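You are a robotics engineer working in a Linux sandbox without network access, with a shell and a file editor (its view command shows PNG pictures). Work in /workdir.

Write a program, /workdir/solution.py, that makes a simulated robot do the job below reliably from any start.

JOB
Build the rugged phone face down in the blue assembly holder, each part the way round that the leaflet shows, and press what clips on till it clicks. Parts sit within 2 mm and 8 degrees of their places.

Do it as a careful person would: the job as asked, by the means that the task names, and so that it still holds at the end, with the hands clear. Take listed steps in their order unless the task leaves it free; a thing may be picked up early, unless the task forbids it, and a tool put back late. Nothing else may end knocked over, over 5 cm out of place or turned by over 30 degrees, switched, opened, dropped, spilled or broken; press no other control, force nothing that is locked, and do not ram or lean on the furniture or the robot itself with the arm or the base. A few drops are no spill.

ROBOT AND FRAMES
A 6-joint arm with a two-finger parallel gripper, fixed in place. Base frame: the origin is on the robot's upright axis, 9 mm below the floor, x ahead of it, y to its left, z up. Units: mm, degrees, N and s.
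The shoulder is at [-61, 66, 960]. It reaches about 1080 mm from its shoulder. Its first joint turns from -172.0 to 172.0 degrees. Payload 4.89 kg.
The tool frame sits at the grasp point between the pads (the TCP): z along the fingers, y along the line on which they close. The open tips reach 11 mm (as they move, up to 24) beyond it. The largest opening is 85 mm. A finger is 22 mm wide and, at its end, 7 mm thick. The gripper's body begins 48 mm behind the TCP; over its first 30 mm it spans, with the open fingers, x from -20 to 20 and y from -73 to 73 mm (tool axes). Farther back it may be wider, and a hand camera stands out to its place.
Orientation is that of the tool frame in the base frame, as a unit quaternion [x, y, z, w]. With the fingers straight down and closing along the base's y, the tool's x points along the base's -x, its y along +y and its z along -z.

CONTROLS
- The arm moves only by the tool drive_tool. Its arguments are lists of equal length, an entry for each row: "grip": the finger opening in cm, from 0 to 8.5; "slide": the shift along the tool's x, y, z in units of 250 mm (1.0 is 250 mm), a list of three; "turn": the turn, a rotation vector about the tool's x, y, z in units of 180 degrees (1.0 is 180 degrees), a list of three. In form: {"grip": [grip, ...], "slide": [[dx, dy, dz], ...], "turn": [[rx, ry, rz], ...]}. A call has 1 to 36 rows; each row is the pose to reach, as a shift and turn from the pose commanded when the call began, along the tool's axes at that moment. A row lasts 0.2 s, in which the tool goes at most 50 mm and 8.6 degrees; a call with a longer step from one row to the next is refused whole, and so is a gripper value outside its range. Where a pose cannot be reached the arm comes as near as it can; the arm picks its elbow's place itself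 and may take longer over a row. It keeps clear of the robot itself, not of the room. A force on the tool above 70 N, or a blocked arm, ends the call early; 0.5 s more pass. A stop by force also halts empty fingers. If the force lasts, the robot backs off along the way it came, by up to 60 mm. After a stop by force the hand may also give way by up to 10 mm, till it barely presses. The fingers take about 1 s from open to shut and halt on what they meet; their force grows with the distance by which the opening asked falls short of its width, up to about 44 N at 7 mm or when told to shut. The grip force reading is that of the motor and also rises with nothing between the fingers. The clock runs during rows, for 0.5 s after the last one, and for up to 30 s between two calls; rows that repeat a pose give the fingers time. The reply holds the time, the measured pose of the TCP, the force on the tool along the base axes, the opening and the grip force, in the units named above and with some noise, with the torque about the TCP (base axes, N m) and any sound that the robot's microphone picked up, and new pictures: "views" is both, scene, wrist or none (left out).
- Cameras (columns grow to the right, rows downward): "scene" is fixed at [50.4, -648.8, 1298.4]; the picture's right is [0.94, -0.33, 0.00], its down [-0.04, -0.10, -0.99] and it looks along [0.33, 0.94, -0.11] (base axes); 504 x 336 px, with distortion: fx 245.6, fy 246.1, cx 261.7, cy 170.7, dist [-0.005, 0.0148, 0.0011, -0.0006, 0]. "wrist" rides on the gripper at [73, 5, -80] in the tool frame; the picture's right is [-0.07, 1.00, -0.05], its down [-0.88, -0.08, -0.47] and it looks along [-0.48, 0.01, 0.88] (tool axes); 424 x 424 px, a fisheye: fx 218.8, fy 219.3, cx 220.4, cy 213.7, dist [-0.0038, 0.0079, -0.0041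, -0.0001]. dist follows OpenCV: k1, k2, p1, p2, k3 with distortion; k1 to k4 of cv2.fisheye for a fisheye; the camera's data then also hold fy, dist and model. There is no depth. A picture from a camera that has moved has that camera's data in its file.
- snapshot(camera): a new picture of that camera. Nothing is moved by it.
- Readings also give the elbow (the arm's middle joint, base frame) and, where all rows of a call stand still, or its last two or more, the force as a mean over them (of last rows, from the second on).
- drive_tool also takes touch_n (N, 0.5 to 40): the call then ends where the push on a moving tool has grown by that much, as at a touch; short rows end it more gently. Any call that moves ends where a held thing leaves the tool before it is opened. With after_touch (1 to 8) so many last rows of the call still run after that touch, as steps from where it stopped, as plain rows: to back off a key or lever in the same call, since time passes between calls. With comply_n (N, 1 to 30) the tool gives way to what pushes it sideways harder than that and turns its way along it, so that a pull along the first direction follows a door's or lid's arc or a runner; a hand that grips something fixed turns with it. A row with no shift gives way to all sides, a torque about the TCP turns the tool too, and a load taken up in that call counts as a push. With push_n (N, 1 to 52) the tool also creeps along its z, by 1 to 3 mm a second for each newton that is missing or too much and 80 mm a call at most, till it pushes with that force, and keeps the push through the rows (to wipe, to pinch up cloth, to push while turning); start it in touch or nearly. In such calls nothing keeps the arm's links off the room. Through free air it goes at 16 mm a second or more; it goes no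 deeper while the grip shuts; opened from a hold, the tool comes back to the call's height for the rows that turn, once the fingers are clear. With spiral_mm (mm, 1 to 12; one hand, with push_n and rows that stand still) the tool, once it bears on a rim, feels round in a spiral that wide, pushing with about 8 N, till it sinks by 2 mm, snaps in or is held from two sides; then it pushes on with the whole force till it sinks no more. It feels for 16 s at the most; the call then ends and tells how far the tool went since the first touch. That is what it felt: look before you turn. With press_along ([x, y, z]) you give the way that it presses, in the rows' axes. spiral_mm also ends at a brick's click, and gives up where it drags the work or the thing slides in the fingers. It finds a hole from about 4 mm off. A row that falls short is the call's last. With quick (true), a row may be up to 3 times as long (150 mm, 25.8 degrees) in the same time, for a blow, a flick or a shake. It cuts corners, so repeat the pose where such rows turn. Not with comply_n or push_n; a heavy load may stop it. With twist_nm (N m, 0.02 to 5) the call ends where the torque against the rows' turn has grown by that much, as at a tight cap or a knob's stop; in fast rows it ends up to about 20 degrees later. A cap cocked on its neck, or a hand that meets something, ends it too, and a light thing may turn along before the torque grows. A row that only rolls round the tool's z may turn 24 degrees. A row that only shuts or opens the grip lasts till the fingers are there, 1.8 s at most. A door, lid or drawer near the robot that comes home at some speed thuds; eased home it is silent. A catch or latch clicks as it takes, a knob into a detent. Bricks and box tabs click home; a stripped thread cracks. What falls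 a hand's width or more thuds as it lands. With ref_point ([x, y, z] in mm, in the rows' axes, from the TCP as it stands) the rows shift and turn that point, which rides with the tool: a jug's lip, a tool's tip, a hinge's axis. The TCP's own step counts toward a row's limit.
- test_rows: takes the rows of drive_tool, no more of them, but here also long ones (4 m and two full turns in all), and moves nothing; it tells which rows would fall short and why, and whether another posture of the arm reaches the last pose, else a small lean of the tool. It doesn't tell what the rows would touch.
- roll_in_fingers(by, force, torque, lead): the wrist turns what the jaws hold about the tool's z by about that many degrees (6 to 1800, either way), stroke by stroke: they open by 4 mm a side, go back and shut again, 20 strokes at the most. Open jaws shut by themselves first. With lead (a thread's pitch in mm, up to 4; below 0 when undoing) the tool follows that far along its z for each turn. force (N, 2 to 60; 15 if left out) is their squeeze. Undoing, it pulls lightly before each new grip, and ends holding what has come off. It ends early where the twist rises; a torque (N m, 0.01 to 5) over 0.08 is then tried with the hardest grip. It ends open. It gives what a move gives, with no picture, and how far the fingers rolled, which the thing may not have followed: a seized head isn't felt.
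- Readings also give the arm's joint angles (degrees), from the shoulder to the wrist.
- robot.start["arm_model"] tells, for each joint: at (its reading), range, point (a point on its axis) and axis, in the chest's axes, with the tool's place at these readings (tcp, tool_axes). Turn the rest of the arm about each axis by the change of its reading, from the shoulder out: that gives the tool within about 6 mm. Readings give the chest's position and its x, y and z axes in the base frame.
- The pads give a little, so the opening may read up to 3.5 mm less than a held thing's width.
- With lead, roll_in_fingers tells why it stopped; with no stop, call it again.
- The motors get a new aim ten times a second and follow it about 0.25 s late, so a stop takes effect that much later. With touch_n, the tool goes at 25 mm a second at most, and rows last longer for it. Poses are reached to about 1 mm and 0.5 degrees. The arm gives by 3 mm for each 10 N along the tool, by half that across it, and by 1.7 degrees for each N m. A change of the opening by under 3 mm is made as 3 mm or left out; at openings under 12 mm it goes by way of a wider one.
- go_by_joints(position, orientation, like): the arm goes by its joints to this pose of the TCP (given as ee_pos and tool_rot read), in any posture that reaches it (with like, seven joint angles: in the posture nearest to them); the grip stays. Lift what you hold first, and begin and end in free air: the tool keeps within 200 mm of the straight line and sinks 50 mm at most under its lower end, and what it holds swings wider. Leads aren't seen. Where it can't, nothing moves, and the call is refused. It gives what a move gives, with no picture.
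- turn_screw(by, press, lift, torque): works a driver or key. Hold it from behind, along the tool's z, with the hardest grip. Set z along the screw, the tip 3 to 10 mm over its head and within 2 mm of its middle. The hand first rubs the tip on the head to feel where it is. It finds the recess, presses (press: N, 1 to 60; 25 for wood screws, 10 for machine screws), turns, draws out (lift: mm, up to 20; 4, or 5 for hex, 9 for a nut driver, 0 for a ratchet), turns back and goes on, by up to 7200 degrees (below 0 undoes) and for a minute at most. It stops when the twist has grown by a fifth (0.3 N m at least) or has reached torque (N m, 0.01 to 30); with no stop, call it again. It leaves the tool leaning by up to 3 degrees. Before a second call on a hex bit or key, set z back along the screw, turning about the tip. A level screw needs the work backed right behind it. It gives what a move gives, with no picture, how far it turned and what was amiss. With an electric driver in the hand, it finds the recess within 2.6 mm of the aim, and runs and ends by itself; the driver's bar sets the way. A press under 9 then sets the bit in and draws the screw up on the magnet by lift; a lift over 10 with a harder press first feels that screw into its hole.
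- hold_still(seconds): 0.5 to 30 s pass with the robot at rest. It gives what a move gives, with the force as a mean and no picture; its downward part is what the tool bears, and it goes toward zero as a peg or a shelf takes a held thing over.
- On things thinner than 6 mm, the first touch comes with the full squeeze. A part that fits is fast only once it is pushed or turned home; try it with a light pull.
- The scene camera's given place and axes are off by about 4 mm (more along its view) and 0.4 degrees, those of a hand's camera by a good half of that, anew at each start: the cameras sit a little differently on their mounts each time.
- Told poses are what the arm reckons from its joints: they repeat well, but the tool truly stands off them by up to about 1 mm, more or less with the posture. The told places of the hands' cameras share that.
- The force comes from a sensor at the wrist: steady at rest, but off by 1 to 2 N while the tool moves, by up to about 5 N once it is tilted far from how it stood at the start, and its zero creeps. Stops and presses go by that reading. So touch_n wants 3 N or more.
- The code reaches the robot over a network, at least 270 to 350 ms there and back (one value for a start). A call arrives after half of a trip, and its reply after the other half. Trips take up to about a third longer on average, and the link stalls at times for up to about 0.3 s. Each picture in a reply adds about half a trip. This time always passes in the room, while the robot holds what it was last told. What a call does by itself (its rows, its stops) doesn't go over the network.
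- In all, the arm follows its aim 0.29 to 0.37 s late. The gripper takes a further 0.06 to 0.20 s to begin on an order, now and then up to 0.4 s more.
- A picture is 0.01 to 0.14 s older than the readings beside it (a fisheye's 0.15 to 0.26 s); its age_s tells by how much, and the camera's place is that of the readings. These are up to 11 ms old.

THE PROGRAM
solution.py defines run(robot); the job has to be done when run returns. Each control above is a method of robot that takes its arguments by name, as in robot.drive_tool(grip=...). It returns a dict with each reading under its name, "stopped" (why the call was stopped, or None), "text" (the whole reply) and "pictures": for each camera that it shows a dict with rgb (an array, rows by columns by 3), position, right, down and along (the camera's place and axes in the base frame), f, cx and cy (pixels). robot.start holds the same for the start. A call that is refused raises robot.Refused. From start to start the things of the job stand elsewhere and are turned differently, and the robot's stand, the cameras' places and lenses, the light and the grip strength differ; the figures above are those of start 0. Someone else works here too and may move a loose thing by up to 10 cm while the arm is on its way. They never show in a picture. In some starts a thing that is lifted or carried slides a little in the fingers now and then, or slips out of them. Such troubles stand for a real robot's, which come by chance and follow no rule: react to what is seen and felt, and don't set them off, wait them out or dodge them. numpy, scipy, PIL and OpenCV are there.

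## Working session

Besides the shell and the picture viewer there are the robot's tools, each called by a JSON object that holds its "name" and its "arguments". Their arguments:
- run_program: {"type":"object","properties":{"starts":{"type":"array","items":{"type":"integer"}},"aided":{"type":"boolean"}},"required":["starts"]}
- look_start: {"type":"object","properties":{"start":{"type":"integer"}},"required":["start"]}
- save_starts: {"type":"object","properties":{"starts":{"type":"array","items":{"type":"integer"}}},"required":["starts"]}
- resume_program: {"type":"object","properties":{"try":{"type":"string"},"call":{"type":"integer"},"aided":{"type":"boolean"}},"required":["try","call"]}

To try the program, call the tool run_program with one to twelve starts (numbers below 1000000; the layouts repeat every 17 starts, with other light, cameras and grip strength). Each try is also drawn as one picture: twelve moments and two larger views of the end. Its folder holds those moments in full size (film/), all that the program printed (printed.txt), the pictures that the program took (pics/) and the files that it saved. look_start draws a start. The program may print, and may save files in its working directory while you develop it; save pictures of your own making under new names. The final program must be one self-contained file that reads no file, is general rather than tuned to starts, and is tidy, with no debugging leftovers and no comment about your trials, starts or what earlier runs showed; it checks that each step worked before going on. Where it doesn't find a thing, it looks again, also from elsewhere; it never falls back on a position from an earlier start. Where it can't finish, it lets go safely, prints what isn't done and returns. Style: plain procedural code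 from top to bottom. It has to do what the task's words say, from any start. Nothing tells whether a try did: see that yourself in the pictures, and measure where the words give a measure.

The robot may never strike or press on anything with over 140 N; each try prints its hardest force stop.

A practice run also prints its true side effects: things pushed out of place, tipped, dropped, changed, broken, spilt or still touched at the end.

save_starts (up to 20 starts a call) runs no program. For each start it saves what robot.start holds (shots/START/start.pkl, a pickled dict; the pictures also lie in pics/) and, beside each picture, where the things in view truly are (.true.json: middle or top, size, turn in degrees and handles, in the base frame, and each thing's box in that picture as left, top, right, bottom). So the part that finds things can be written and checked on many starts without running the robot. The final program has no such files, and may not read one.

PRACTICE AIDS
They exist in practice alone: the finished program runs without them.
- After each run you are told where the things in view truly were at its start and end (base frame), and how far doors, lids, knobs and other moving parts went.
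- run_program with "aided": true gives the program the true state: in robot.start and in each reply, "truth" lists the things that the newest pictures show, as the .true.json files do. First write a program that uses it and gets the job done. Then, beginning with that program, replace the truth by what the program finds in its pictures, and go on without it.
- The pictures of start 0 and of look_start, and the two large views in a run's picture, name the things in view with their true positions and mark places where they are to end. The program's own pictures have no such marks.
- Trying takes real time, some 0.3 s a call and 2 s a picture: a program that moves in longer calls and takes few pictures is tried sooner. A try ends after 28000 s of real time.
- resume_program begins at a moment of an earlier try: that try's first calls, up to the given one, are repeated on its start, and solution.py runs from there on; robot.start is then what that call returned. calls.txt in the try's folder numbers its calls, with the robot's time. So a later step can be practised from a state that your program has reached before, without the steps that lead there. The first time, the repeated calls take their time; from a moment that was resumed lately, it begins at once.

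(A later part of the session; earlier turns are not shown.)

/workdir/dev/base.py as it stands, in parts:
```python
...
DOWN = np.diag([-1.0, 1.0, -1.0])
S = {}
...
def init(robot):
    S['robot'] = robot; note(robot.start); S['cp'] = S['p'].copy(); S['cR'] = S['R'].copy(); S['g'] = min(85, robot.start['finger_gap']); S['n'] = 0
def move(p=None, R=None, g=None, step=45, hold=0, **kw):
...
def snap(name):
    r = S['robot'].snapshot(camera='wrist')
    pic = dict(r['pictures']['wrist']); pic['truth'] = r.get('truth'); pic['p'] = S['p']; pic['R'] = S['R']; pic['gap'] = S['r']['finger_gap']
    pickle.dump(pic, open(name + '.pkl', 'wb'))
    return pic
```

{"name": "run_program", "arguments": {"starts": [14], "aided": true}}

```text
start 14: the program ran to its end; ended at 12 s after 8 calls; force stops 0; side effects: none; picture: runs/003_start14/film.png
truly, at the start (base frame, mm): touch screen module middle [524.0, 653.0, 755.0], turned -90.0 degrees; logic board middle [652.0, 656.0, 755.0], turned -87.0 degrees; ringer speaker middle [590.0, 103.0, 757.0], turned 93.0 degrees; green port board middle [541.0, 239.0, 757.0], turned 64.0 degrees; rugged phone battery middle [651.0, 573.0, 756.0], turned -90.0 degrees; metal mid frame middle [524.0, 572.0, 756.0], turned -90.0 degrees; large camera middle [637.0, 99.0, 757.0], turned 67.0 degrees; copper shield can middle [640.0, 147.0, 757.0], turned -91.0 degrees; white card reader middle [587.0, 196.0, 757.0], turned -114.0 degrees; orange link strip middle [652.0, 494.0, 756.0], turned -90.0 degrees; orange back shell middle [525.0, 492.0, 758.0], turned -90.0 degrees; black lens guard middle [535.0, 172.0, 757.0], turned -91.0 degrees; module board middle [562.0, 172.0, 748.0], turned -91.0 degrees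; square microscope column middle [570.0, -43.0, 766.0], turned -85.0 degrees; stand parts board middle [628.0, -111.0, 748.0], turned -85.0 degrees; leaflet middle [870.0, 482.0, 876.0], turned -82.0 degrees
truly, at the end (base frame, mm): touch screen module middle [524.0, 653.0, 755.0], turned -90.0 degrees; logic board middle [652.0, 656.0, 755.0], turned -87.0 degrees; ringer speaker middle [590.0, 103.0, 757.0], turned 93.0 degrees; green port board middle [541.0, 239.0, 757.0], turned 64.0 degrees; rugged phone battery middle [651.0, 573.0, 756.0], turned -90.0 degrees; metal mid frame middle [524.0, 572.0, 756.0], turned -90.0 degrees; copper shield can middle [640.0, 147.0, 757.0], turned -91.0 degrees; orange link strip middle [652.0, 494.0, 756.0], turned -90.0 degrees; orange back shell middle [525.0, 492.0, 758.0], turned -90.0 degrees; black lens guard middle [535.0, 172.0, 757.0], turned -91.0 degrees; leaflet middle [870.0, 482.0, 876.0], turned -82.0 degrees; phone parts board middle [575.0, 572.0, 750.0], turned -90.0 degrees; module board middle [562.0, 172.0, 748.0], turned -91.0 degrees
ow a turn about the tool's z of: [140.0, -210.0]
chest position: [-0.1, 0.1, 959.9]
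chest axes: [[1.0, 0.0001, 0.0], [-0.0001, 1.0, 0.0], [0.0, 0.0, 1.0]]
time_s: 10.9
ee_pos: [683.0, 461.0, 1019.7]
tool_rot: [-0.062, 0.885, 0.031, 0.46]
wrist_force: [-0.9, 2.2, -1.2]
mean force: [-0.99, 1.81, -0.63]
moment: [-0.17, -0.18, -0.24]
finger_gap: 85.1
grasp_force: 0.0
joint angles: [32.7, 31.8, 0.0, 96.3, 180.3, 110.1, 14.7]
elbow: [244.0, 127.0, 1321.1]
joints allow a turn about the tool's z of: [160.0, -190.0]
chest position: [-0.1, 0.1, 959.9]
chest axes: [[1.0, 0.0, 0.0], [0.0, 1.0, 0.0], [0.0, 0.0, 1.0]]
[{'name': 'touch screen module', 'centre': [524.0, 653.0, 755.0], 'size': [54.0, 122.0, 4.0], 'yaw': -90.0, 'tilt': 0, 'foot_top_z': [753.0, 757.0]}, {'name': 'logic board', 'centre': [652.0, 656.0, 755.0], 'size': [46.0, 31.0, 3.0], 'yaw': -87.0, 'tilt': 0, 'foot_top_z': [753.0, 756.0]}, {'name': 'ringer speaker', 'centre': [590.0, 103.0, 757.0], 'size': [19.0, 15.0, 6.0], 'yaw': 93.0, 'tilt': 0, 'foot_top_z': [754.0, 760.0]}, {'name': 'green port board', 'centre': [541.0, 239.0, 757.0], 'size': [22.0, 15.0, 5.0], 'yaw': 64.0, 'tilt': 0, 'foot_top_z': [754.0, 760.0]}, {'name': 'rugged phone battery', 'centre': [651.0, 573.0, 756.0], 'size': [43.0, 48.0, 6.0], 'yaw': -90.0, 'tilt': 0, 'foot_top_z': [753.0, 759.0]}, {'name': 'metal mid frame', 'centre': [524.0, 572.0, 756.0], 'size': [54.0, 122.0, 5.0], 'yaw': -90.0, 'tilt': 0, 'foot_top_z': [753.0, 758.0]}, {'name': 'copper shield can', 'centre': [640.0, 147.0, 757.0], 'size': [13.0, 20.0, 5.0], 'yaw': -91.0, 'tilt': 0, 'foot_top_z': [754.0, 759.0]}, {'name': 'orange link strip', 'centre': [652.0, 494.0, 756.0], 'size': [14.0, 67.0, 5.0], 'yaw': -90.0, 'tilt': 0, 'foot_top_z': [753.0, 758.0]}, {'name': 'orange back shell', 'centre': [525.0, 492.0, 758.0], 'size': [54.0, 122.0, 9.0], 'yaw': -90.0, 'tilt':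 0, 'foot_top_z': [754.0, 762.0]}, {'name': 'black lens guard', 'centre': [535.0, 172.0, 757.0], 'size': [33.0, 18.0, 5.0], 'yaw': -91.0, 'tilt': 0, 'foot_top_z': [754.0, 759.0]}, {'name': 'leaflet', 'centre': [870.0, 482.0, 876.0], 'size': [426.0, 195.0, 269.0], 'yaw': -82.0, 'tilt': 0, 'foot_top_z': [741.0, 1010.0]}, {'name': 'phone parts board', 'centre': [575.0, 572.0, 750.0], 'size': [237.0, 250.0, 19.0], 'yaw': -90.0, 'tilt': 0, 'foot_top_z': [741.0, 760.0]}, {'name': 'module board', 'centre': [562.0, 172.0, 748.0], 'size': [198.0, 233.0, 13.0], 'yaw': -91.0, 'tilt': 0, 'foot_top_z': [741.0, 754.0]}]
```

```bash
cd /workdir && ls -R runs/003_start14; cat runs/003_start14/calls.txt; head -30 runs/003_start14/printed.txt
```

```text
runs/003_start14:
calls.txt
film
film.png
leaf.pkl
over0.pkl
over1.pkl
over2.pkl
pics
printed.txt
solution.py

runs/003_start14/film:
00_0s.png
01_0s.png
02_5s.png
03_5s.png
04_5s.png
05_5s.png
06_11s.png
07_11s.png
08_11s.png
09_11s.png
10_12s.png
11_12s.png

runs/003_start14/pics:
000_scene.json
000_scene.png
000_wrist.json
000_wrist.png
002_wrist.json
002_wrist.png
004_wrist.json
004_wrist.png
007_wrist.json
007_wrist.png
010_wrist.json
010_wrist.png
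1 2.0 s drive_tool
2 2.4 s snapshot
3 4.8 s drive_tool
4 5.2 s snapshot
5 7.7 s drive_tool
6 8.0 s snapshot
7 10.9 s drive_tool
8 11.2 s snapshot
time_s: 2.0
ee_pos: [655.7, 175.8, 916.2]
tool_rot: [0.001, 1.0, 0.0, -0.001]
wrist_force: [-0.2, 0.6, 0.6]
mean force: [0.35, 0.25, -0.03]
moment: [-0.09, -0.01, -0.01]
finger_gap: 85.1
grasp_force: 0.0
joint angles: [4.0, 22.9, 0.0, 96.6, 119.4, 90.0, 4.0]
elbow: [225.0, 17.9, 1351.1]
joints allow a turn about the tool's z of: [170.0, -180.0]
chest position: [-0.1, 0.1, 959.9]
chest axes: [[1.0, 0.0, 0.0], [0.0, 1.0, 0.0], [0.0, 0.0, 1.0]]
time_s: 4.8
ee_pos: [655.0, 375.3, 916.7]
tool_rot: [0.001, 1.0, 0.0, -0.001]
wrist_force: [-0.7, 0.1, 0.0]
mean force: [-0.75, 0.92, 0.29]
moment: [0.0, -0.11, -0.01]
finger_gap: 85.1
grasp_force: 0.0
joint angles: [21.3, 33.1, 0.0, 80.6, 113.6, 90.0, 21.3]
elbow: [273.8, 90.9, 1316.0]
joints allow a turn about the tool's z of: [150.0, -190.0]
chest position: [-0.1, 0.1, 959.9]
chest axes: [[1.0, 0.0, 0.0], [0.0, 1.0, 0.0], [0.0, 0.0, 1.0]]
time_s: 7.7
ee_pos: [655.6, 575.5, 916.7]
tool_rot: [0.001, 1.0, 0.0, -0.001]
wrist_force: [0.8, 0.5, 0.3]
```

View /workdir/runs/003_start14/film.png

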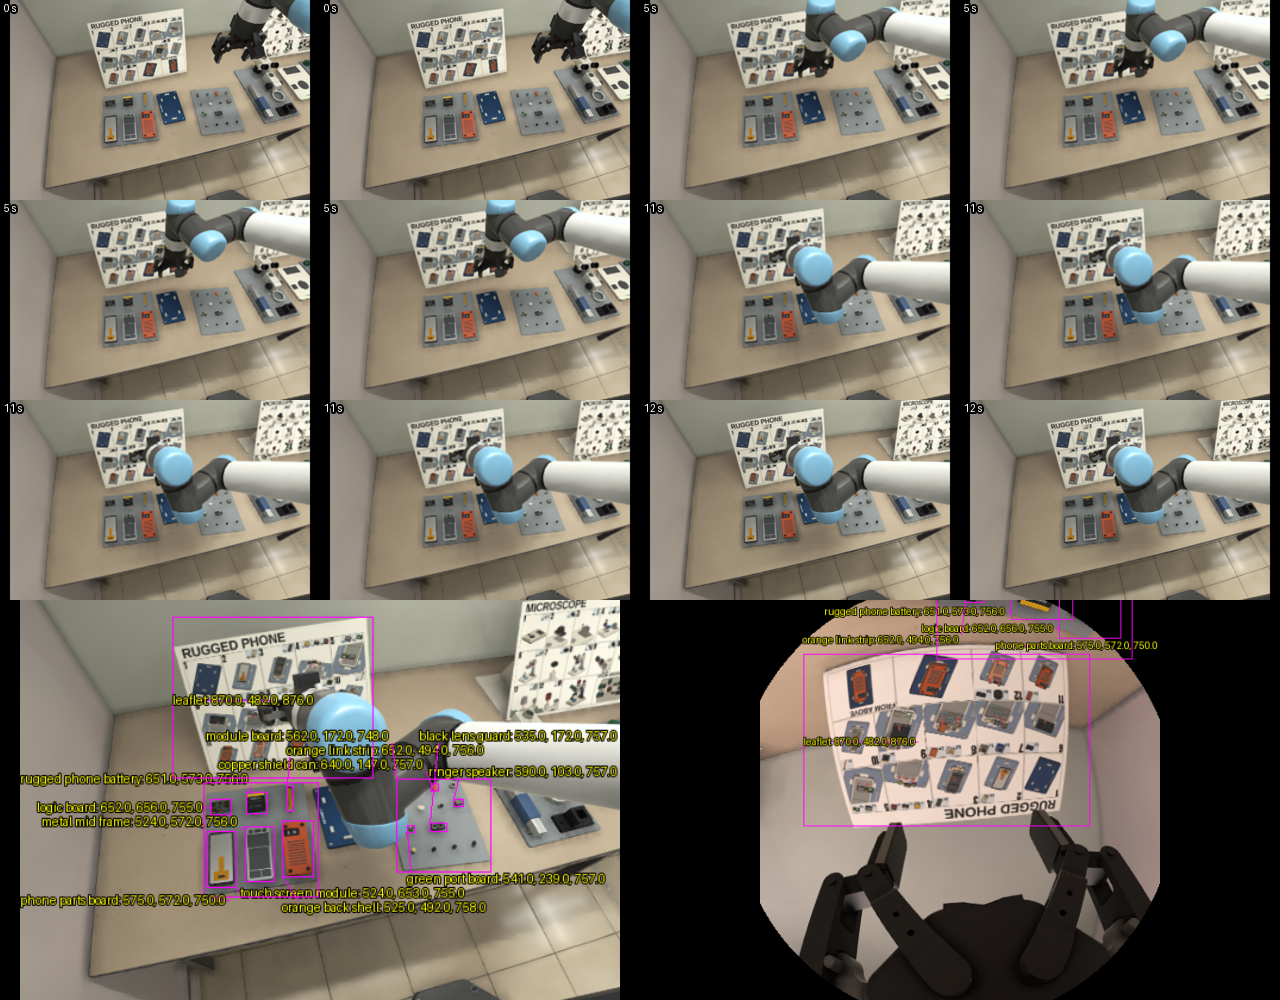

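```bash
cd /workdir && cat > dev/vis.py <<'EOF'
import numpy as np, cv2, pickle
from scipy.spatial.transform import Rotation as Rot
def rz(a): return Rot.from_euler('z', a, degrees=True).as_matrix()
def load(f): return pickle.load(open(f,'rb'))
def project(pic, P):
    d = np.asarray(P,float) - pic['position']
    x, y, z = d @ pic['right'], d @ pic['down'], d @ pic['along']
    r = np.hypot(x, y) + 1e-9; t = np.arctan2(r, z); k = pic['dist']; t2=t*t
    td = t * (1 + t2*(k[0] + t2*(k[1] + t2*(k[2] + t2*k[3]))))
    return np.stack([pic['cx'] + pic['f'] * td * x / r, pic['cy'] + pic['fy'] * td * y / r], -1)
def ray(pic, uv):
    uv=np.asarray(uv,float)
    x=(uv[...,0]-pic['cx'])/pic['f']; y=(uv[...,1]-pic['cy'])/pic['fy']; td=np.hypot(x,y)+1e-12; t=td.copy(); k=pic['dist']
    for _ in range(5):
        t2=t*t; t=td/(1 + t2*(k[0] + t2*(k[1] + t2*(k[2] + t2*k[3]))))
    s=np.sin(t)/td
    return (s*x)[...,None]*pic['right']+(s*y)[...,None]*pic['down']+np.cos(t)[...,None]*pic['along']
def plane(pic, o, ex, ey, w, h, res, interp=cv2.INTER_CUBIC):
    a=(np.arange(int(round(w/res)))+.5)*res-w/2; b=(np.arange(int(round(h/res)))+.5)*res-h/2
    P=np.array(o,float)+a[None,:,None]*np.array(ex,float)+b[:,None,None]*np.array(ey,float)
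    uv=project(pic,P).astype(np.float32)
    return cv2.remap(pic['rgb'],uv[...,0],uv[...,1],interp)
def top(pic,o,yaw,w,h,res):
    # picture right = thing's x axis, picture up = thing's y axis
    R=rz(yaw); return plane(pic,o,R[:,0],-R[:,1],w,h,res)
def save(n,im): cv2.imwrite('/workdir/pics/'+n+'.png',np.clip(im,0,255).astype(np.uint8)[...,::-1] if im.ndim==3 else np.clip(im,0,255).astype(np.uint8))
def grid(ims,nc,pad=2):
    h=max(i.shape[0] for i in ims)+pad; w=max(i.shape[1] for i in ims)+pad; nr=(len(ims)+nc-1)//nc
    G=np.zeros((nr*h,nc*w,3),np.uint8)
    for k,i in enumerate(ims):
        if i.ndim==2: i=np.dstack([i]*3)
        G[(k//nc)*h:(k//nc)*h+i.shape[0],(k%nc)*w:(k%nc)*w+i.shape[1]]=np.clip(i,0,255)
    return G
def label(im,t,s=0.45):
    im=np.ascontiguousarray(np.clip(im,0,255).astype(np.uint8)); cv2.putText(im,t,(3,13),0,s,(0,0,0),3); cv2.putText(im,t,(3,13),0,s,(255,255,0),1); return im
EOF
cd dev && python3 -c "
from vis import *
ps=[load(f'../runs/003_start14/over{i}.pkl') for i in range(3)]
ims=[top(p,(580,y,755),-90,280,300,0.5) for p,y in zip(ps,(170,370,570))][::-1]
save('a',grid(ims,3))
p=load('../runs/003_start14/leaf.pkl'); save('b',cv2.resize(p['rgb'][::-1,::-1],None,fx=2.5,fy=2.5,interpolation=cv2.INTER_CUBIC))
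T={}
for p in ps:
    for t in p['truth']: T[t['name']]=t
for t in T.values(): print(list(t.values()))
"
```

```text
['touch screen module', [524.0, 653.0, 755.0], [54.0, 122.0, 4.0], -90.0, 0, [753.0, 757.0]]
['logic board', [652.0, 656.0, 755.0], [46.0, 31.0, 3.0], -87.0, 0, [753.0, 756.0]]
['red selfie camera', [590.0, 239.0, 757.0], [8.0, 8.0, 6.0], -83.0, 0, [754.0, 760.0]]
['ear speaker', [644.0, 243.0, 757.0], [14.0, 7.0, 5.0], -23.0, 0, [754.0, 760.0]]
['coin motor', [486.0, 242.0, 757.0], [9.0, 9.0, 5.0], 87.0, 0, [754.0, 760.0]]
['ringer speaker', [590.0, 103.0, 757.0], [19.0, 15.0, 6.0], 93.0, 0, [754.0, 760.0]]
['green port board', [541.0, 239.0, 757.0], [22.0, 15.0, 5.0], 64.0, 0, [754.0, 760.0]]
['rugged phone battery', [651.0, 573.0, 756.0], [43.0, 48.0, 6.0], -90.0, 0, [753.0, 759.0]]
['metal mid frame', [524.0, 572.0, 756.0], [54.0, 122.0, 5.0], -90.0, 0, [753.0, 758.0]]
['large camera', [637.0, 99.0, 757.0], [12.0, 12.0, 6.0], 67.0, 0, [754.0, 760.0]]
['blue wide camera', [641.0, 193.0, 757.0], [9.0, 9.0, 6.0], -91.0, 0, [754.0, 760.0]]
['copper shield can', [640.0, 147.0, 757.0], [13.0, 20.0, 5.0], -91.0, 0, [754.0, 759.0]]
['white card reader', [587.0, 196.0, 757.0], [13.0, 10.0, 5.0], -114.0, 0, [754.0, 759.0]]
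['orange link strip', [652.0, 494.0, 756.0], [14.0, 67.0, 5.0], -90.0, 0, [753.0, 758.0]]
['orange back shell', [525.0, 492.0, 758.0], [54.0, 122.0, 9.0], -90.0, 0, [754.0, 762.0]]
['black lens guard', [535.0, 172.0, 757.0], [33.0, 18.0, 5.0], -91.0, 0, [754.0, 759.0]]
```

View /workdir/pics/a.png

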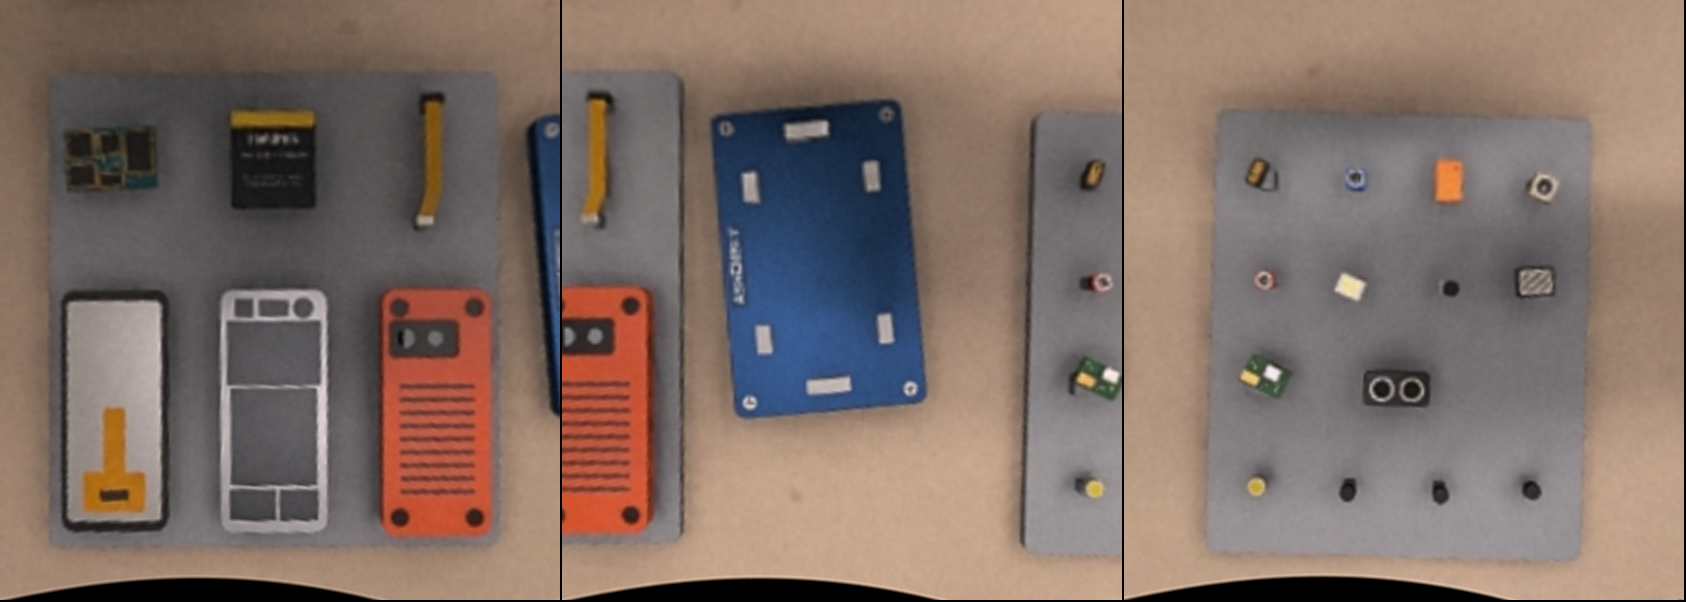

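```bash
cd /workdir/dev && python3 -c "
from vis import *
p=load('../runs/003_start14/leaf.pkl')
# corners in wrist picture (from the film's large view, scale 400/424)
for n,(u,v),z in (('bl',(1060,651),741),('br',(826,670),741),('tr',(853,826),1010),('tl',(1072,812),1010)):
    uv=np.array([(u-760),(v-600)])*424/400
    d=ray(p,uv); P=p['position']+d*(z-p['position'][2])/d[2]
    print(n,P.round(), (rz(8).T@(P-[870,482,0])).round())
"
```

```text
bl [747. 670. 741.] [-95. 203. 741.]
br [802. 267. 741.] [ -98. -204.  741.]
tr [-373.  842. 1010.] [-1181.   530.  1010.]
tl [ 707.  562. 1010.] [-150.  102. 1010.]
```

```bash
cd /workdir/dev && python3 -c "
from vis import *
p=load('../runs/003_start14/leaf.pkl')
for n,(u,v),y in (('tr',(853,826),-204),('tl',(1072,812),204)):
    uv=np.array([(u-760),(v-600)])*424/400
    d=rz(8).T@ray(p,uv); o=rz(8).T@(p['position']-[870,482,0]); P=o+d*(y-o[1])/d[1]
    print(n,P.round())
"
cd ..; cat dev/base.py - > solution.py <<'EOF'
def run(robot):
    init(robot)
    w = robot.start['pictures']['wrist']
    camt = S['R'].T @ (w['position'] - S['p'])
    def campose(c, R): return np.array(c, float) - R @ camt
    yaw = 8; u = rz(yaw) @ [1, 0, 0]; v = rz(yaw) @ [0, 1, 0]
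    t = np.radians(20); up = u * np.sin(t) + np.array([0, 0, np.cos(t)]); n = -u * np.cos(t) + np.array([0, 0, np.sin(t)])
    b0 = np.array([870, 482, 741.]) - 97 * u
    R = rz(yaw) @ Rot.from_euler('y', -50, degrees=True).as_matrix() @ DOWN
    move(campose(b0 + 230 * up + 250 * n, R), R)
    for j, h in enumerate((215, 135, 65)):
        for i, s in enumerate((160, 80, 0, -80, -160)):
            c = b0 + h * up + s * v + 145 * n
            p = campose(c, R); print((p - b0) @ n, c)
            move(p, R, hold=2); snap('leaf%d%d' % (j, i))
    move(campose(b0 + 230 * up + 250 * n, R), R)
    k = 0
    for x, y in ((524, 653), (652, 656), (651, 573), (524, 572), (524, 492), (652, 494), (600, 380), (620, 215), (620, 125), (520, 125), (520, 215)):
        move(campose((x, y, 872), DOWN), DOWN, hold=2); snap('close%d' % k); k += 1
    R = Rot.from_euler('y', -30, degrees=True).as_matrix() @ DOWN
    for x, y in ((400, 170), (450, 380), (380, 570), (540, 570)):
        move(campose((x, y, 850), R), R, hold=2); snap('close%d' % k); k += 1
EOF
```

```text
tr [  38. -204. 1005.]
tl [  -2.  204. 1014.]
```

{"name": "run_program", "arguments": {"starts": [14], "aided": true}}

```text
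start 14: the program ran to its end; ended at 80 s after 62 calls; force stops 0; side effects: none; picture: runs/004_start14/film.png
truly, at the start (base frame, mm): touch screen module middle [524.0, 653.0, 755.0], turned -90.0 degrees; logic board middle [652.0, 656.0, 755.0], turned -87.0 degrees; ringer speaker middle [590.0, 103.0, 757.0], turned 93.0 degrees; green port board middle [541.0, 239.0, 757.0], turned 64.0 degrees; rugged phone battery middle [651.0, 573.0, 756.0], turned -90.0 degrees; metal mid frame middle [524.0, 572.0, 756.0], turned -90.0 degrees; large camera middle [637.0, 99.0, 757.0], turned 67.0 degrees; copper shield can middle [640.0, 147.0, 757.0], turned -91.0 degrees; white card reader middle [587.0, 196.0, 757.0], turned -114.0 degrees; orange link strip middle [652.0, 494.0, 756.0], turned -90.0 degrees; orange back shell middle [525.0, 492.0, 758.0], turned -90.0 degrees; black lens guard middle [535.0, 172.0, 757.0], turned -91.0 degrees; module board middle [562.0, 172.0, 748.0], turned -91.0 degrees; square microscope column middle [570.0, -43.0, 766.0], turned -85.0 degrees; stand parts board middle [628.0, -111.0, 748.0], turned -85.0 degrees; leaflet middle [870.0, 482.0, 876.0], turned -82.0 degrees
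truly, at the end (base frame, mm): touch screen module middle [524.0, 653.0, 755.0], turned -90.0 degrees; logic board middle [652.0, 656.0, 755.0], turned -87.0 degrees; ear speaker middle [644.0, 243.0, 757.0], turned -23.0 degrees; green port board middle [541.0, 239.0, 757.0], turned 64.0 degrees; rugged phone battery middle [651.0, 573.0, 756.0], turned -90.0 degrees; metal mid frame middle [524.0, 572.0, 756.0], turned -90.0 degrees; orange link strip middle [652.0, 494.0, 756.0], turned -90.0 degrees; orange back shell middle [525.0, 492.0, 758.0], turned -90.0 degrees; phone parts board middle [575.0, 572.0, 750.0], turned -90.0 degrees; leaflet middle [870.0, 482.0, 876.0], turned -82.0 degrees; module board middle [562.0, 172.0, 748.0], turned -91.0 degrees
40.746111127985046 [689.56559941 618.21401033 992.62683425]
40.74611112798498 [700.69944748 538.99256484 992.62683425]
40.74611112798504 [711.83329556 459.77111934 992.62683425]
40.74611112798509 [722.96714364 380.54967384 992.62683425]
40.746111127985046 [734.10099171 301.32822834 992.62683425]
40.74611112798504 [662.47026926 614.40601002 917.45142459]
40.746111127984975 [673.60411734 535.18456452 917.45142459]
40.746111127985024 [684.73796541 455.96311902 917.45142459]
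40.74611112798508 [695.87181349 376.74167352 917.45142459]
40.74611112798503 [707.00566157 297.52022802 917.45142459]
40.746111127984975 [638.76185539 611.07400974 851.67294113]
40.746111127984925 [649.89570346 531.85256424 851.67294113]
40.746111127984975 [661.02955154 452.63111875 851.67294113]
40.746111127985024 [672.16339962 373.40967325 851.67294113]
40.746111127984975 [683.29724769 294.18822775 851.67294113]
```

```bash
cd /workdir/dev && cat > leaf.py <<'EOF'
from vis import *
from scipy.optimize import minimize
ps=[load(f'../runs/004_start14/leaf{j}{i}.pkl') for j in range(3) for i in range(5)]
def fr(q):
    yaw,t,d=q; u=rz(yaw)@[1,0,0]; v=rz(yaw)@[0,1,0]; t=np.radians(t); up=u*np.sin(t)+np.array([0,0,np.cos(t)])
    return np.array([870,482,741.])-d*u+147*up,-v,-up
def ims(q,res):
    o,ex,ey=fr(q); out=[]
    for p in ps:
        im=plane(p,o,ex,ey,420,300,res).astype(np.float32)
        yy,xx=np.mgrid[:424,:424]; w=np.exp(-((xx-212)**2/45**2+(yy-170)**2/50**2))*(yy<235)*(np.hypot(xx-212,yy-212)<200)
        w=plane(dict(p,rgb=w.astype(np.float32)),o,ex,ey,420,300,res,cv2.INTER_LINEAR)
        out.append((im,w))
    return out
def cost(q):
    I=ims(q,1.5); W=sum(w**.3 for i,w in I)+1e-9
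    G=[(i.mean(2)-cv2.GaussianBlur(i.mean(2),(0,0),8),w**.3) for i,w in I]
    m=sum(g*w for g,w in G)/W
    return sum((((g-m)**2)*w).sum() for g,w in G)/W.sum()
r=minimize(cost,[8,25,97],method='Nelder-Mead',options=dict(maxfev=90,initial_simplex=[[8,25,97],[9,25,97],[8,23,97],[8,25,95]])); print(r.x,r.fun)
I=ims(r.x,0.2); W=sum(w**2 for i,w in I)+1e-30
M=sum(i*(w**2)[...,None] for i,w in I)/W[...,None]
M*=245/np.percentile(M,90,axis=(0,1))
save('leaf',M)
EOF
python3 leaf.py
```

```text
[ 7.62053895 30.00776312 96.90820051] 56.25761413574219
```

View /workdir/pics/leaf.png

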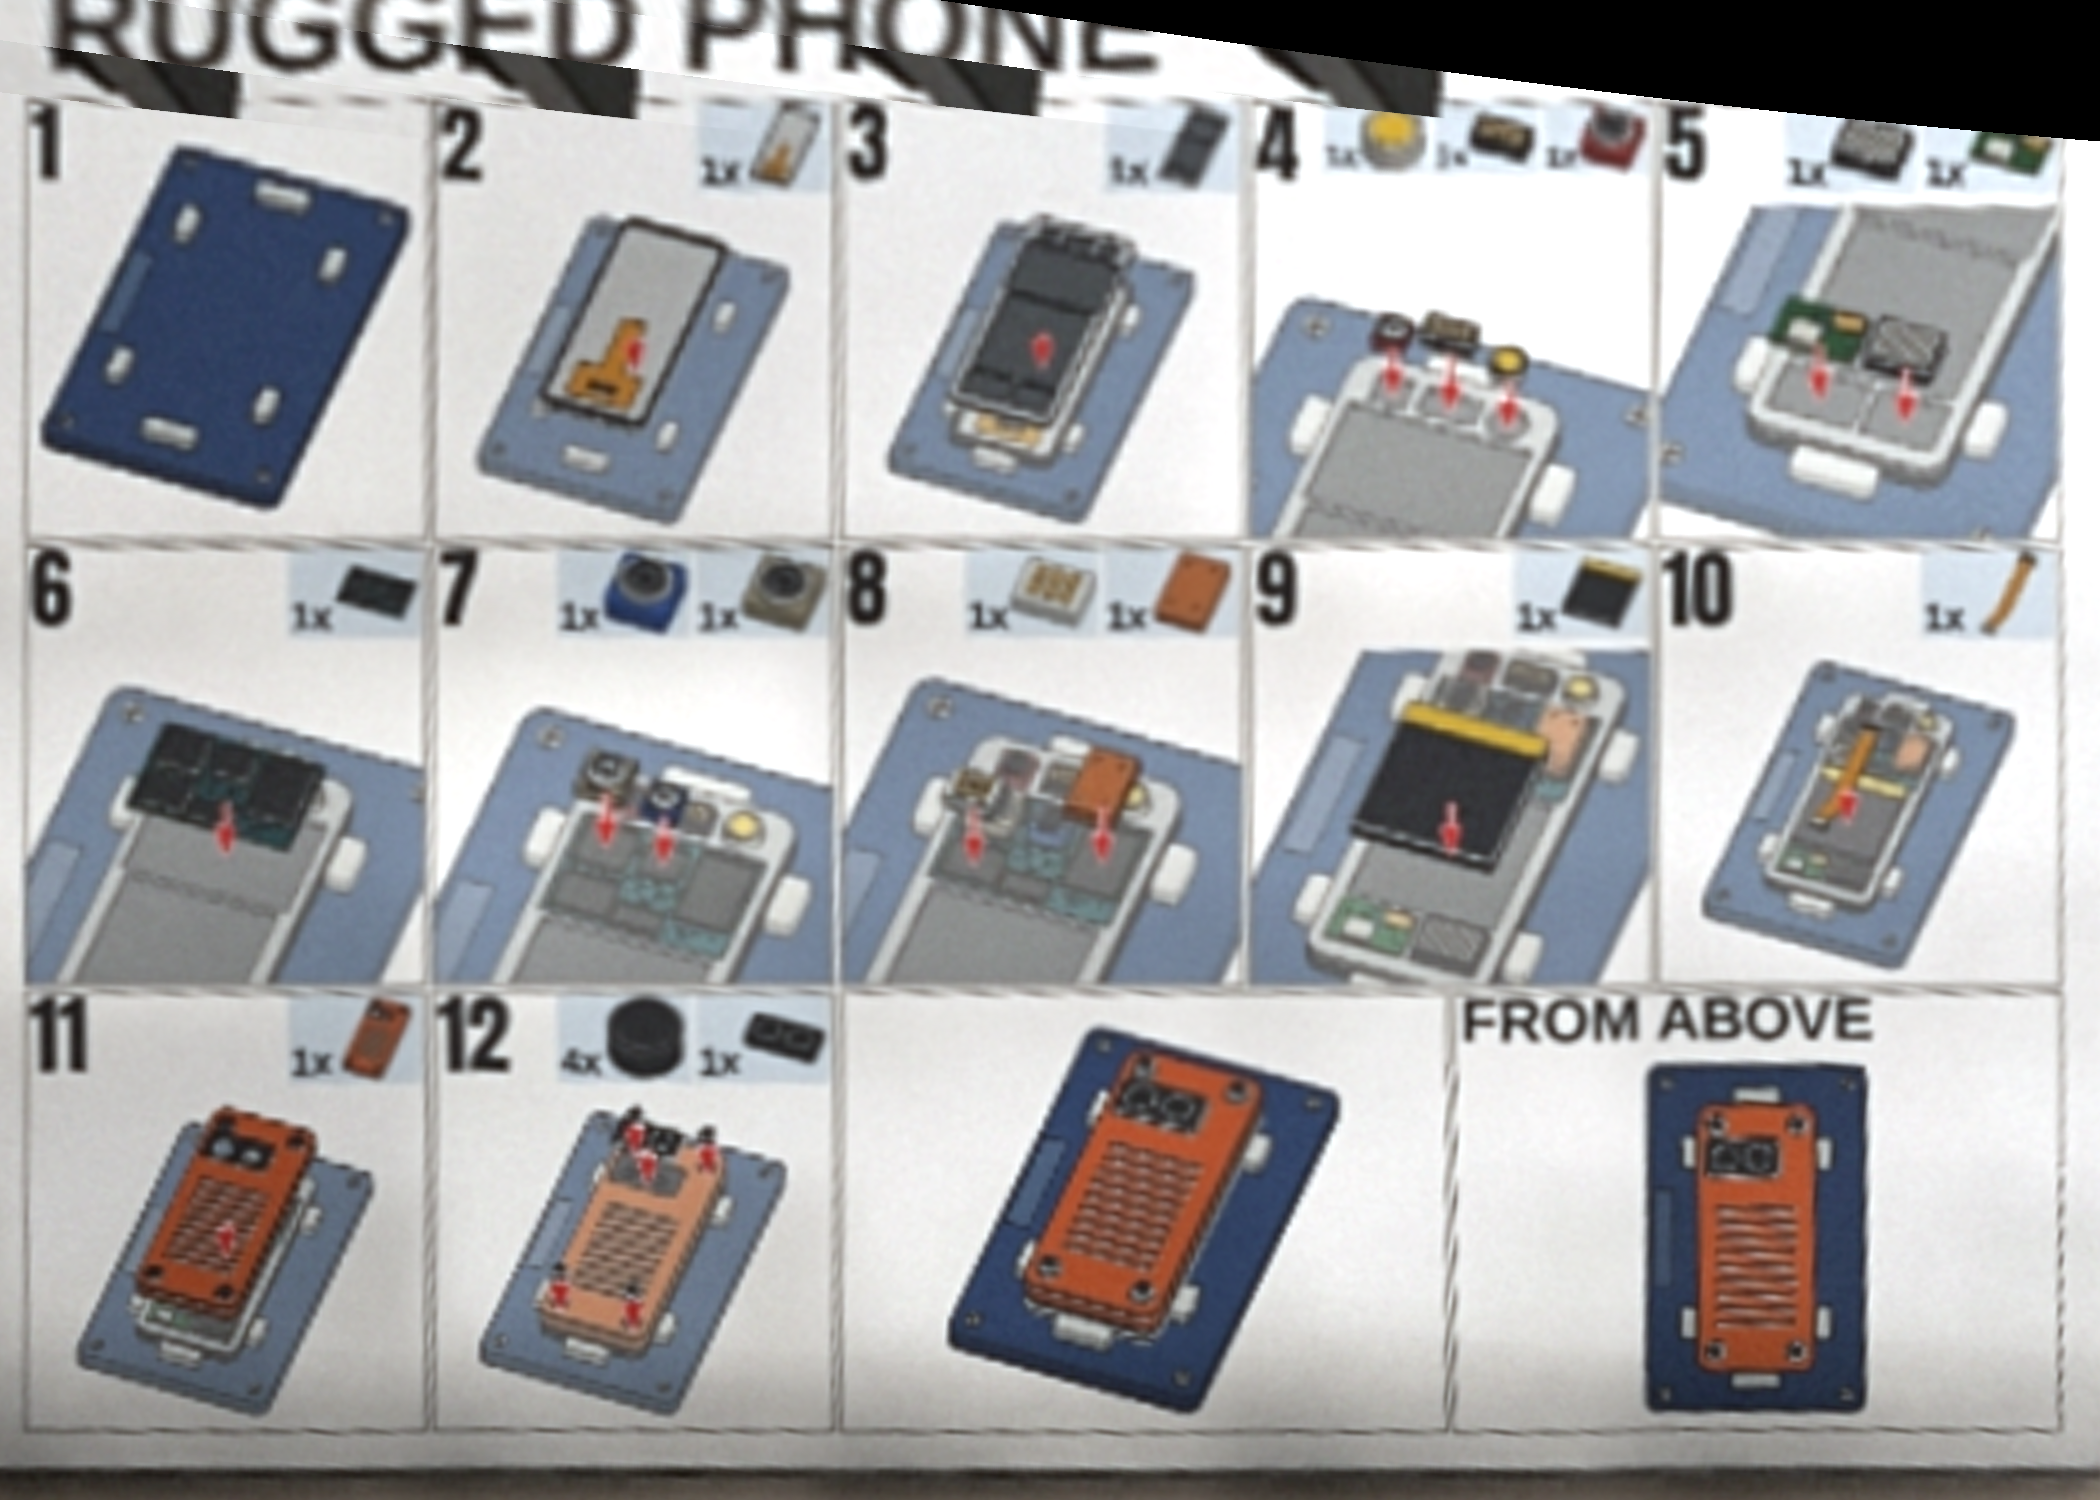

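```bash
cd /workdir/dev && python3 -c "
from vis import *
ps=[load(f'../runs/004_start14/close{i}.pkl') for i in range(15)]
T={}
for p in ps:
    for t in p['truth']: T[t['name']]=t
for t in T.values():
    if 'plug' in t['name'] or 'hold' in t['name'] or 'bump' in t['name'] or len(t)>6: print(t)
print(list(T))
g=lambda im:255*(im/255.)**0.7
ims=[top(ps[0],(524,653,757),-90,70,140,.2),top(ps[3],(524,572,758),-90,70,140,.2),top(ps[4],(525,492,762),-90,70,140,.2),
np.vstack([top(ps[1],(652,656,756),-87,56,56,.16),top(ps[2],(651,573,759),-90,70,70,.2)]),top(ps[5],(652,494,758),-90,42,84,.12)]
save('a',g(grid(ims,5)))
save('b',g(grid([cv2.resize(p['rgb'][::-1,::-1][130:400,60:360],None,fx=2.5,fy=2.5,interpolation=cv2.INTER_CUBIC) for p in ps[11:]],2)))
"
```

```text
{'name': 'black rubber bumper', 'centre': [484.0, 104.0, 757.0], 'size': [8.0, 8.0, 5.0], 'yaw': 89.0, 'tilt': 0, 'foot_top_z': [754.0, 760.0]}
['touch screen module', 'logic board', 'ringer speaker', 'green port board', 'rugged phone battery', 'metal mid frame', 'copper shield can', 'orange link strip', 'orange back shell', 'black lens guard', 'phone parts board', 'leaflet', 'module board', 'ear speaker', 'red selfie camera', 'blue wide camera', 'white card reader', 'large camera', 'black rubber bumper', 'coin motor']
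```

View /workdir/pics/a.png

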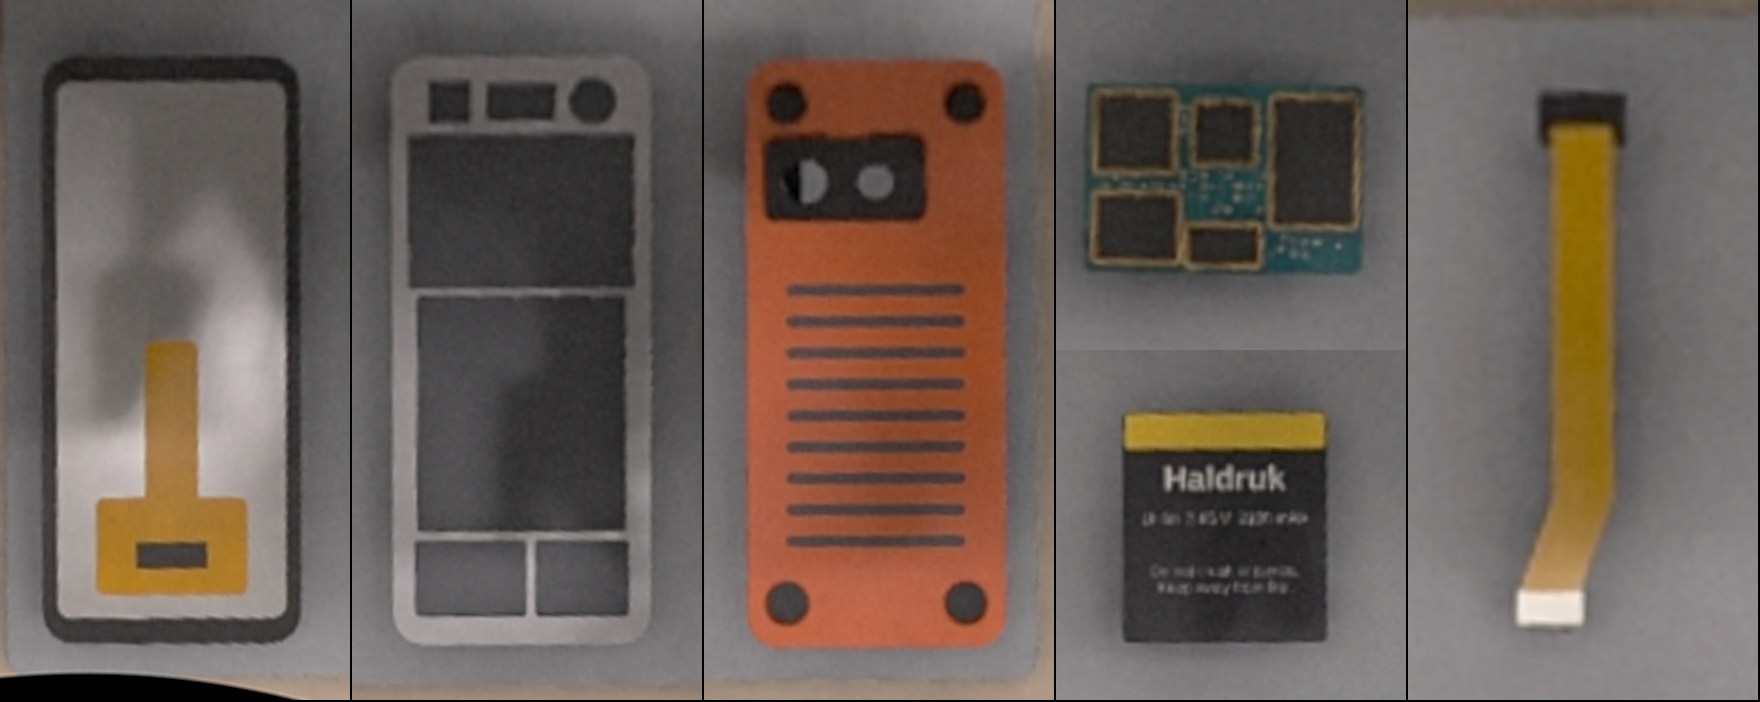

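View /workdir/pics/b.png

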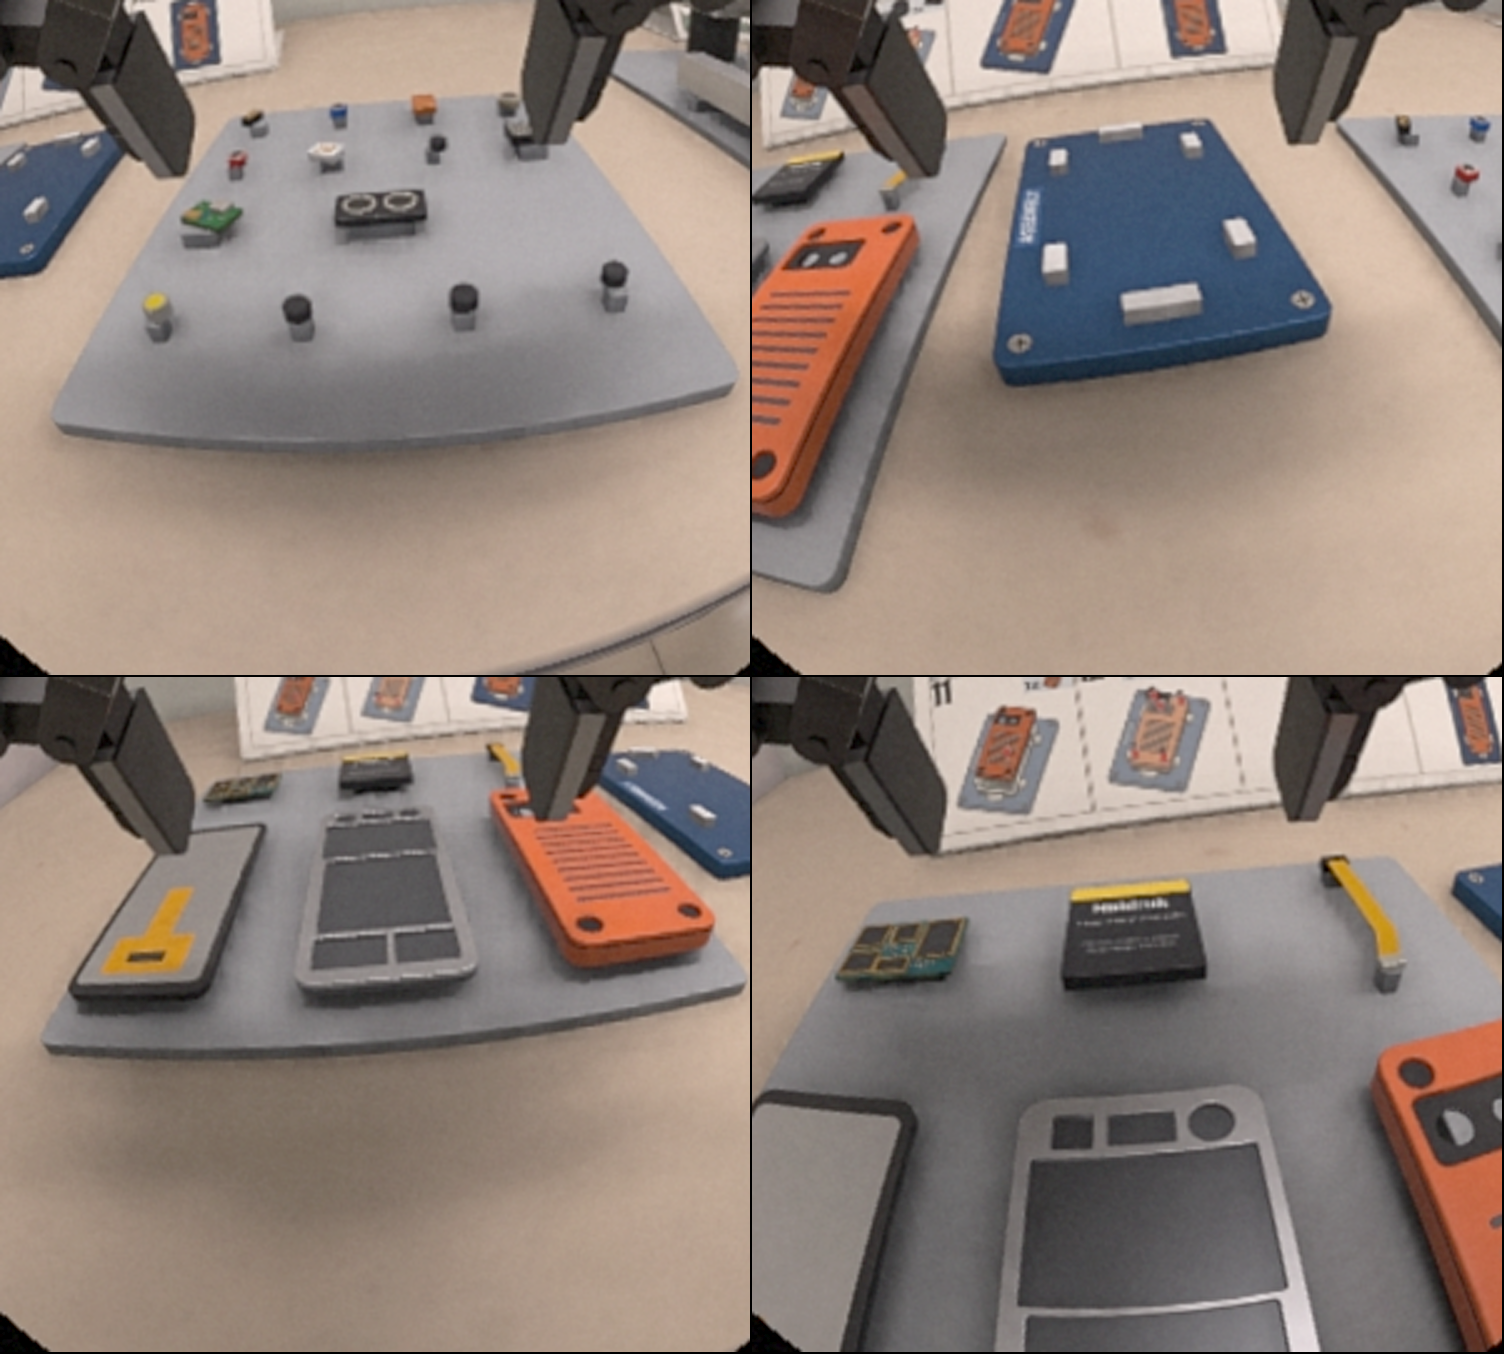

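```bash
cd /workdir/dev && python3 -c "
from vis import *
ps=[load(f'../runs/004_start14/close{i}.pkl') for i in range(15)]
T={}
for p in ps:
    for t in p['truth']: T[(t['name'],tuple(t['centre']))]=t
g=lambda im:255*(im/255.)**0.7
ims=[]
for t in T.values():
    if max(t['size'])<40:
        c=np.array(t['centre']); c[2]=t['foot_top_z'][1]
        p=min(ps[:11],key=lambda p:np.linalg.norm(p['position']-c))
        ims.append(label(g(top(p,c,t['yaw'],36,30,.125)),t['name']))
G=grid(ims,4)
H=g(top(ps[6],(600,380,755),-85,115,G.shape[0]*.18,.18))
save('a',np.hstack([G,H[:G.shape[0]]]))
"
```

```text
(no output)
```

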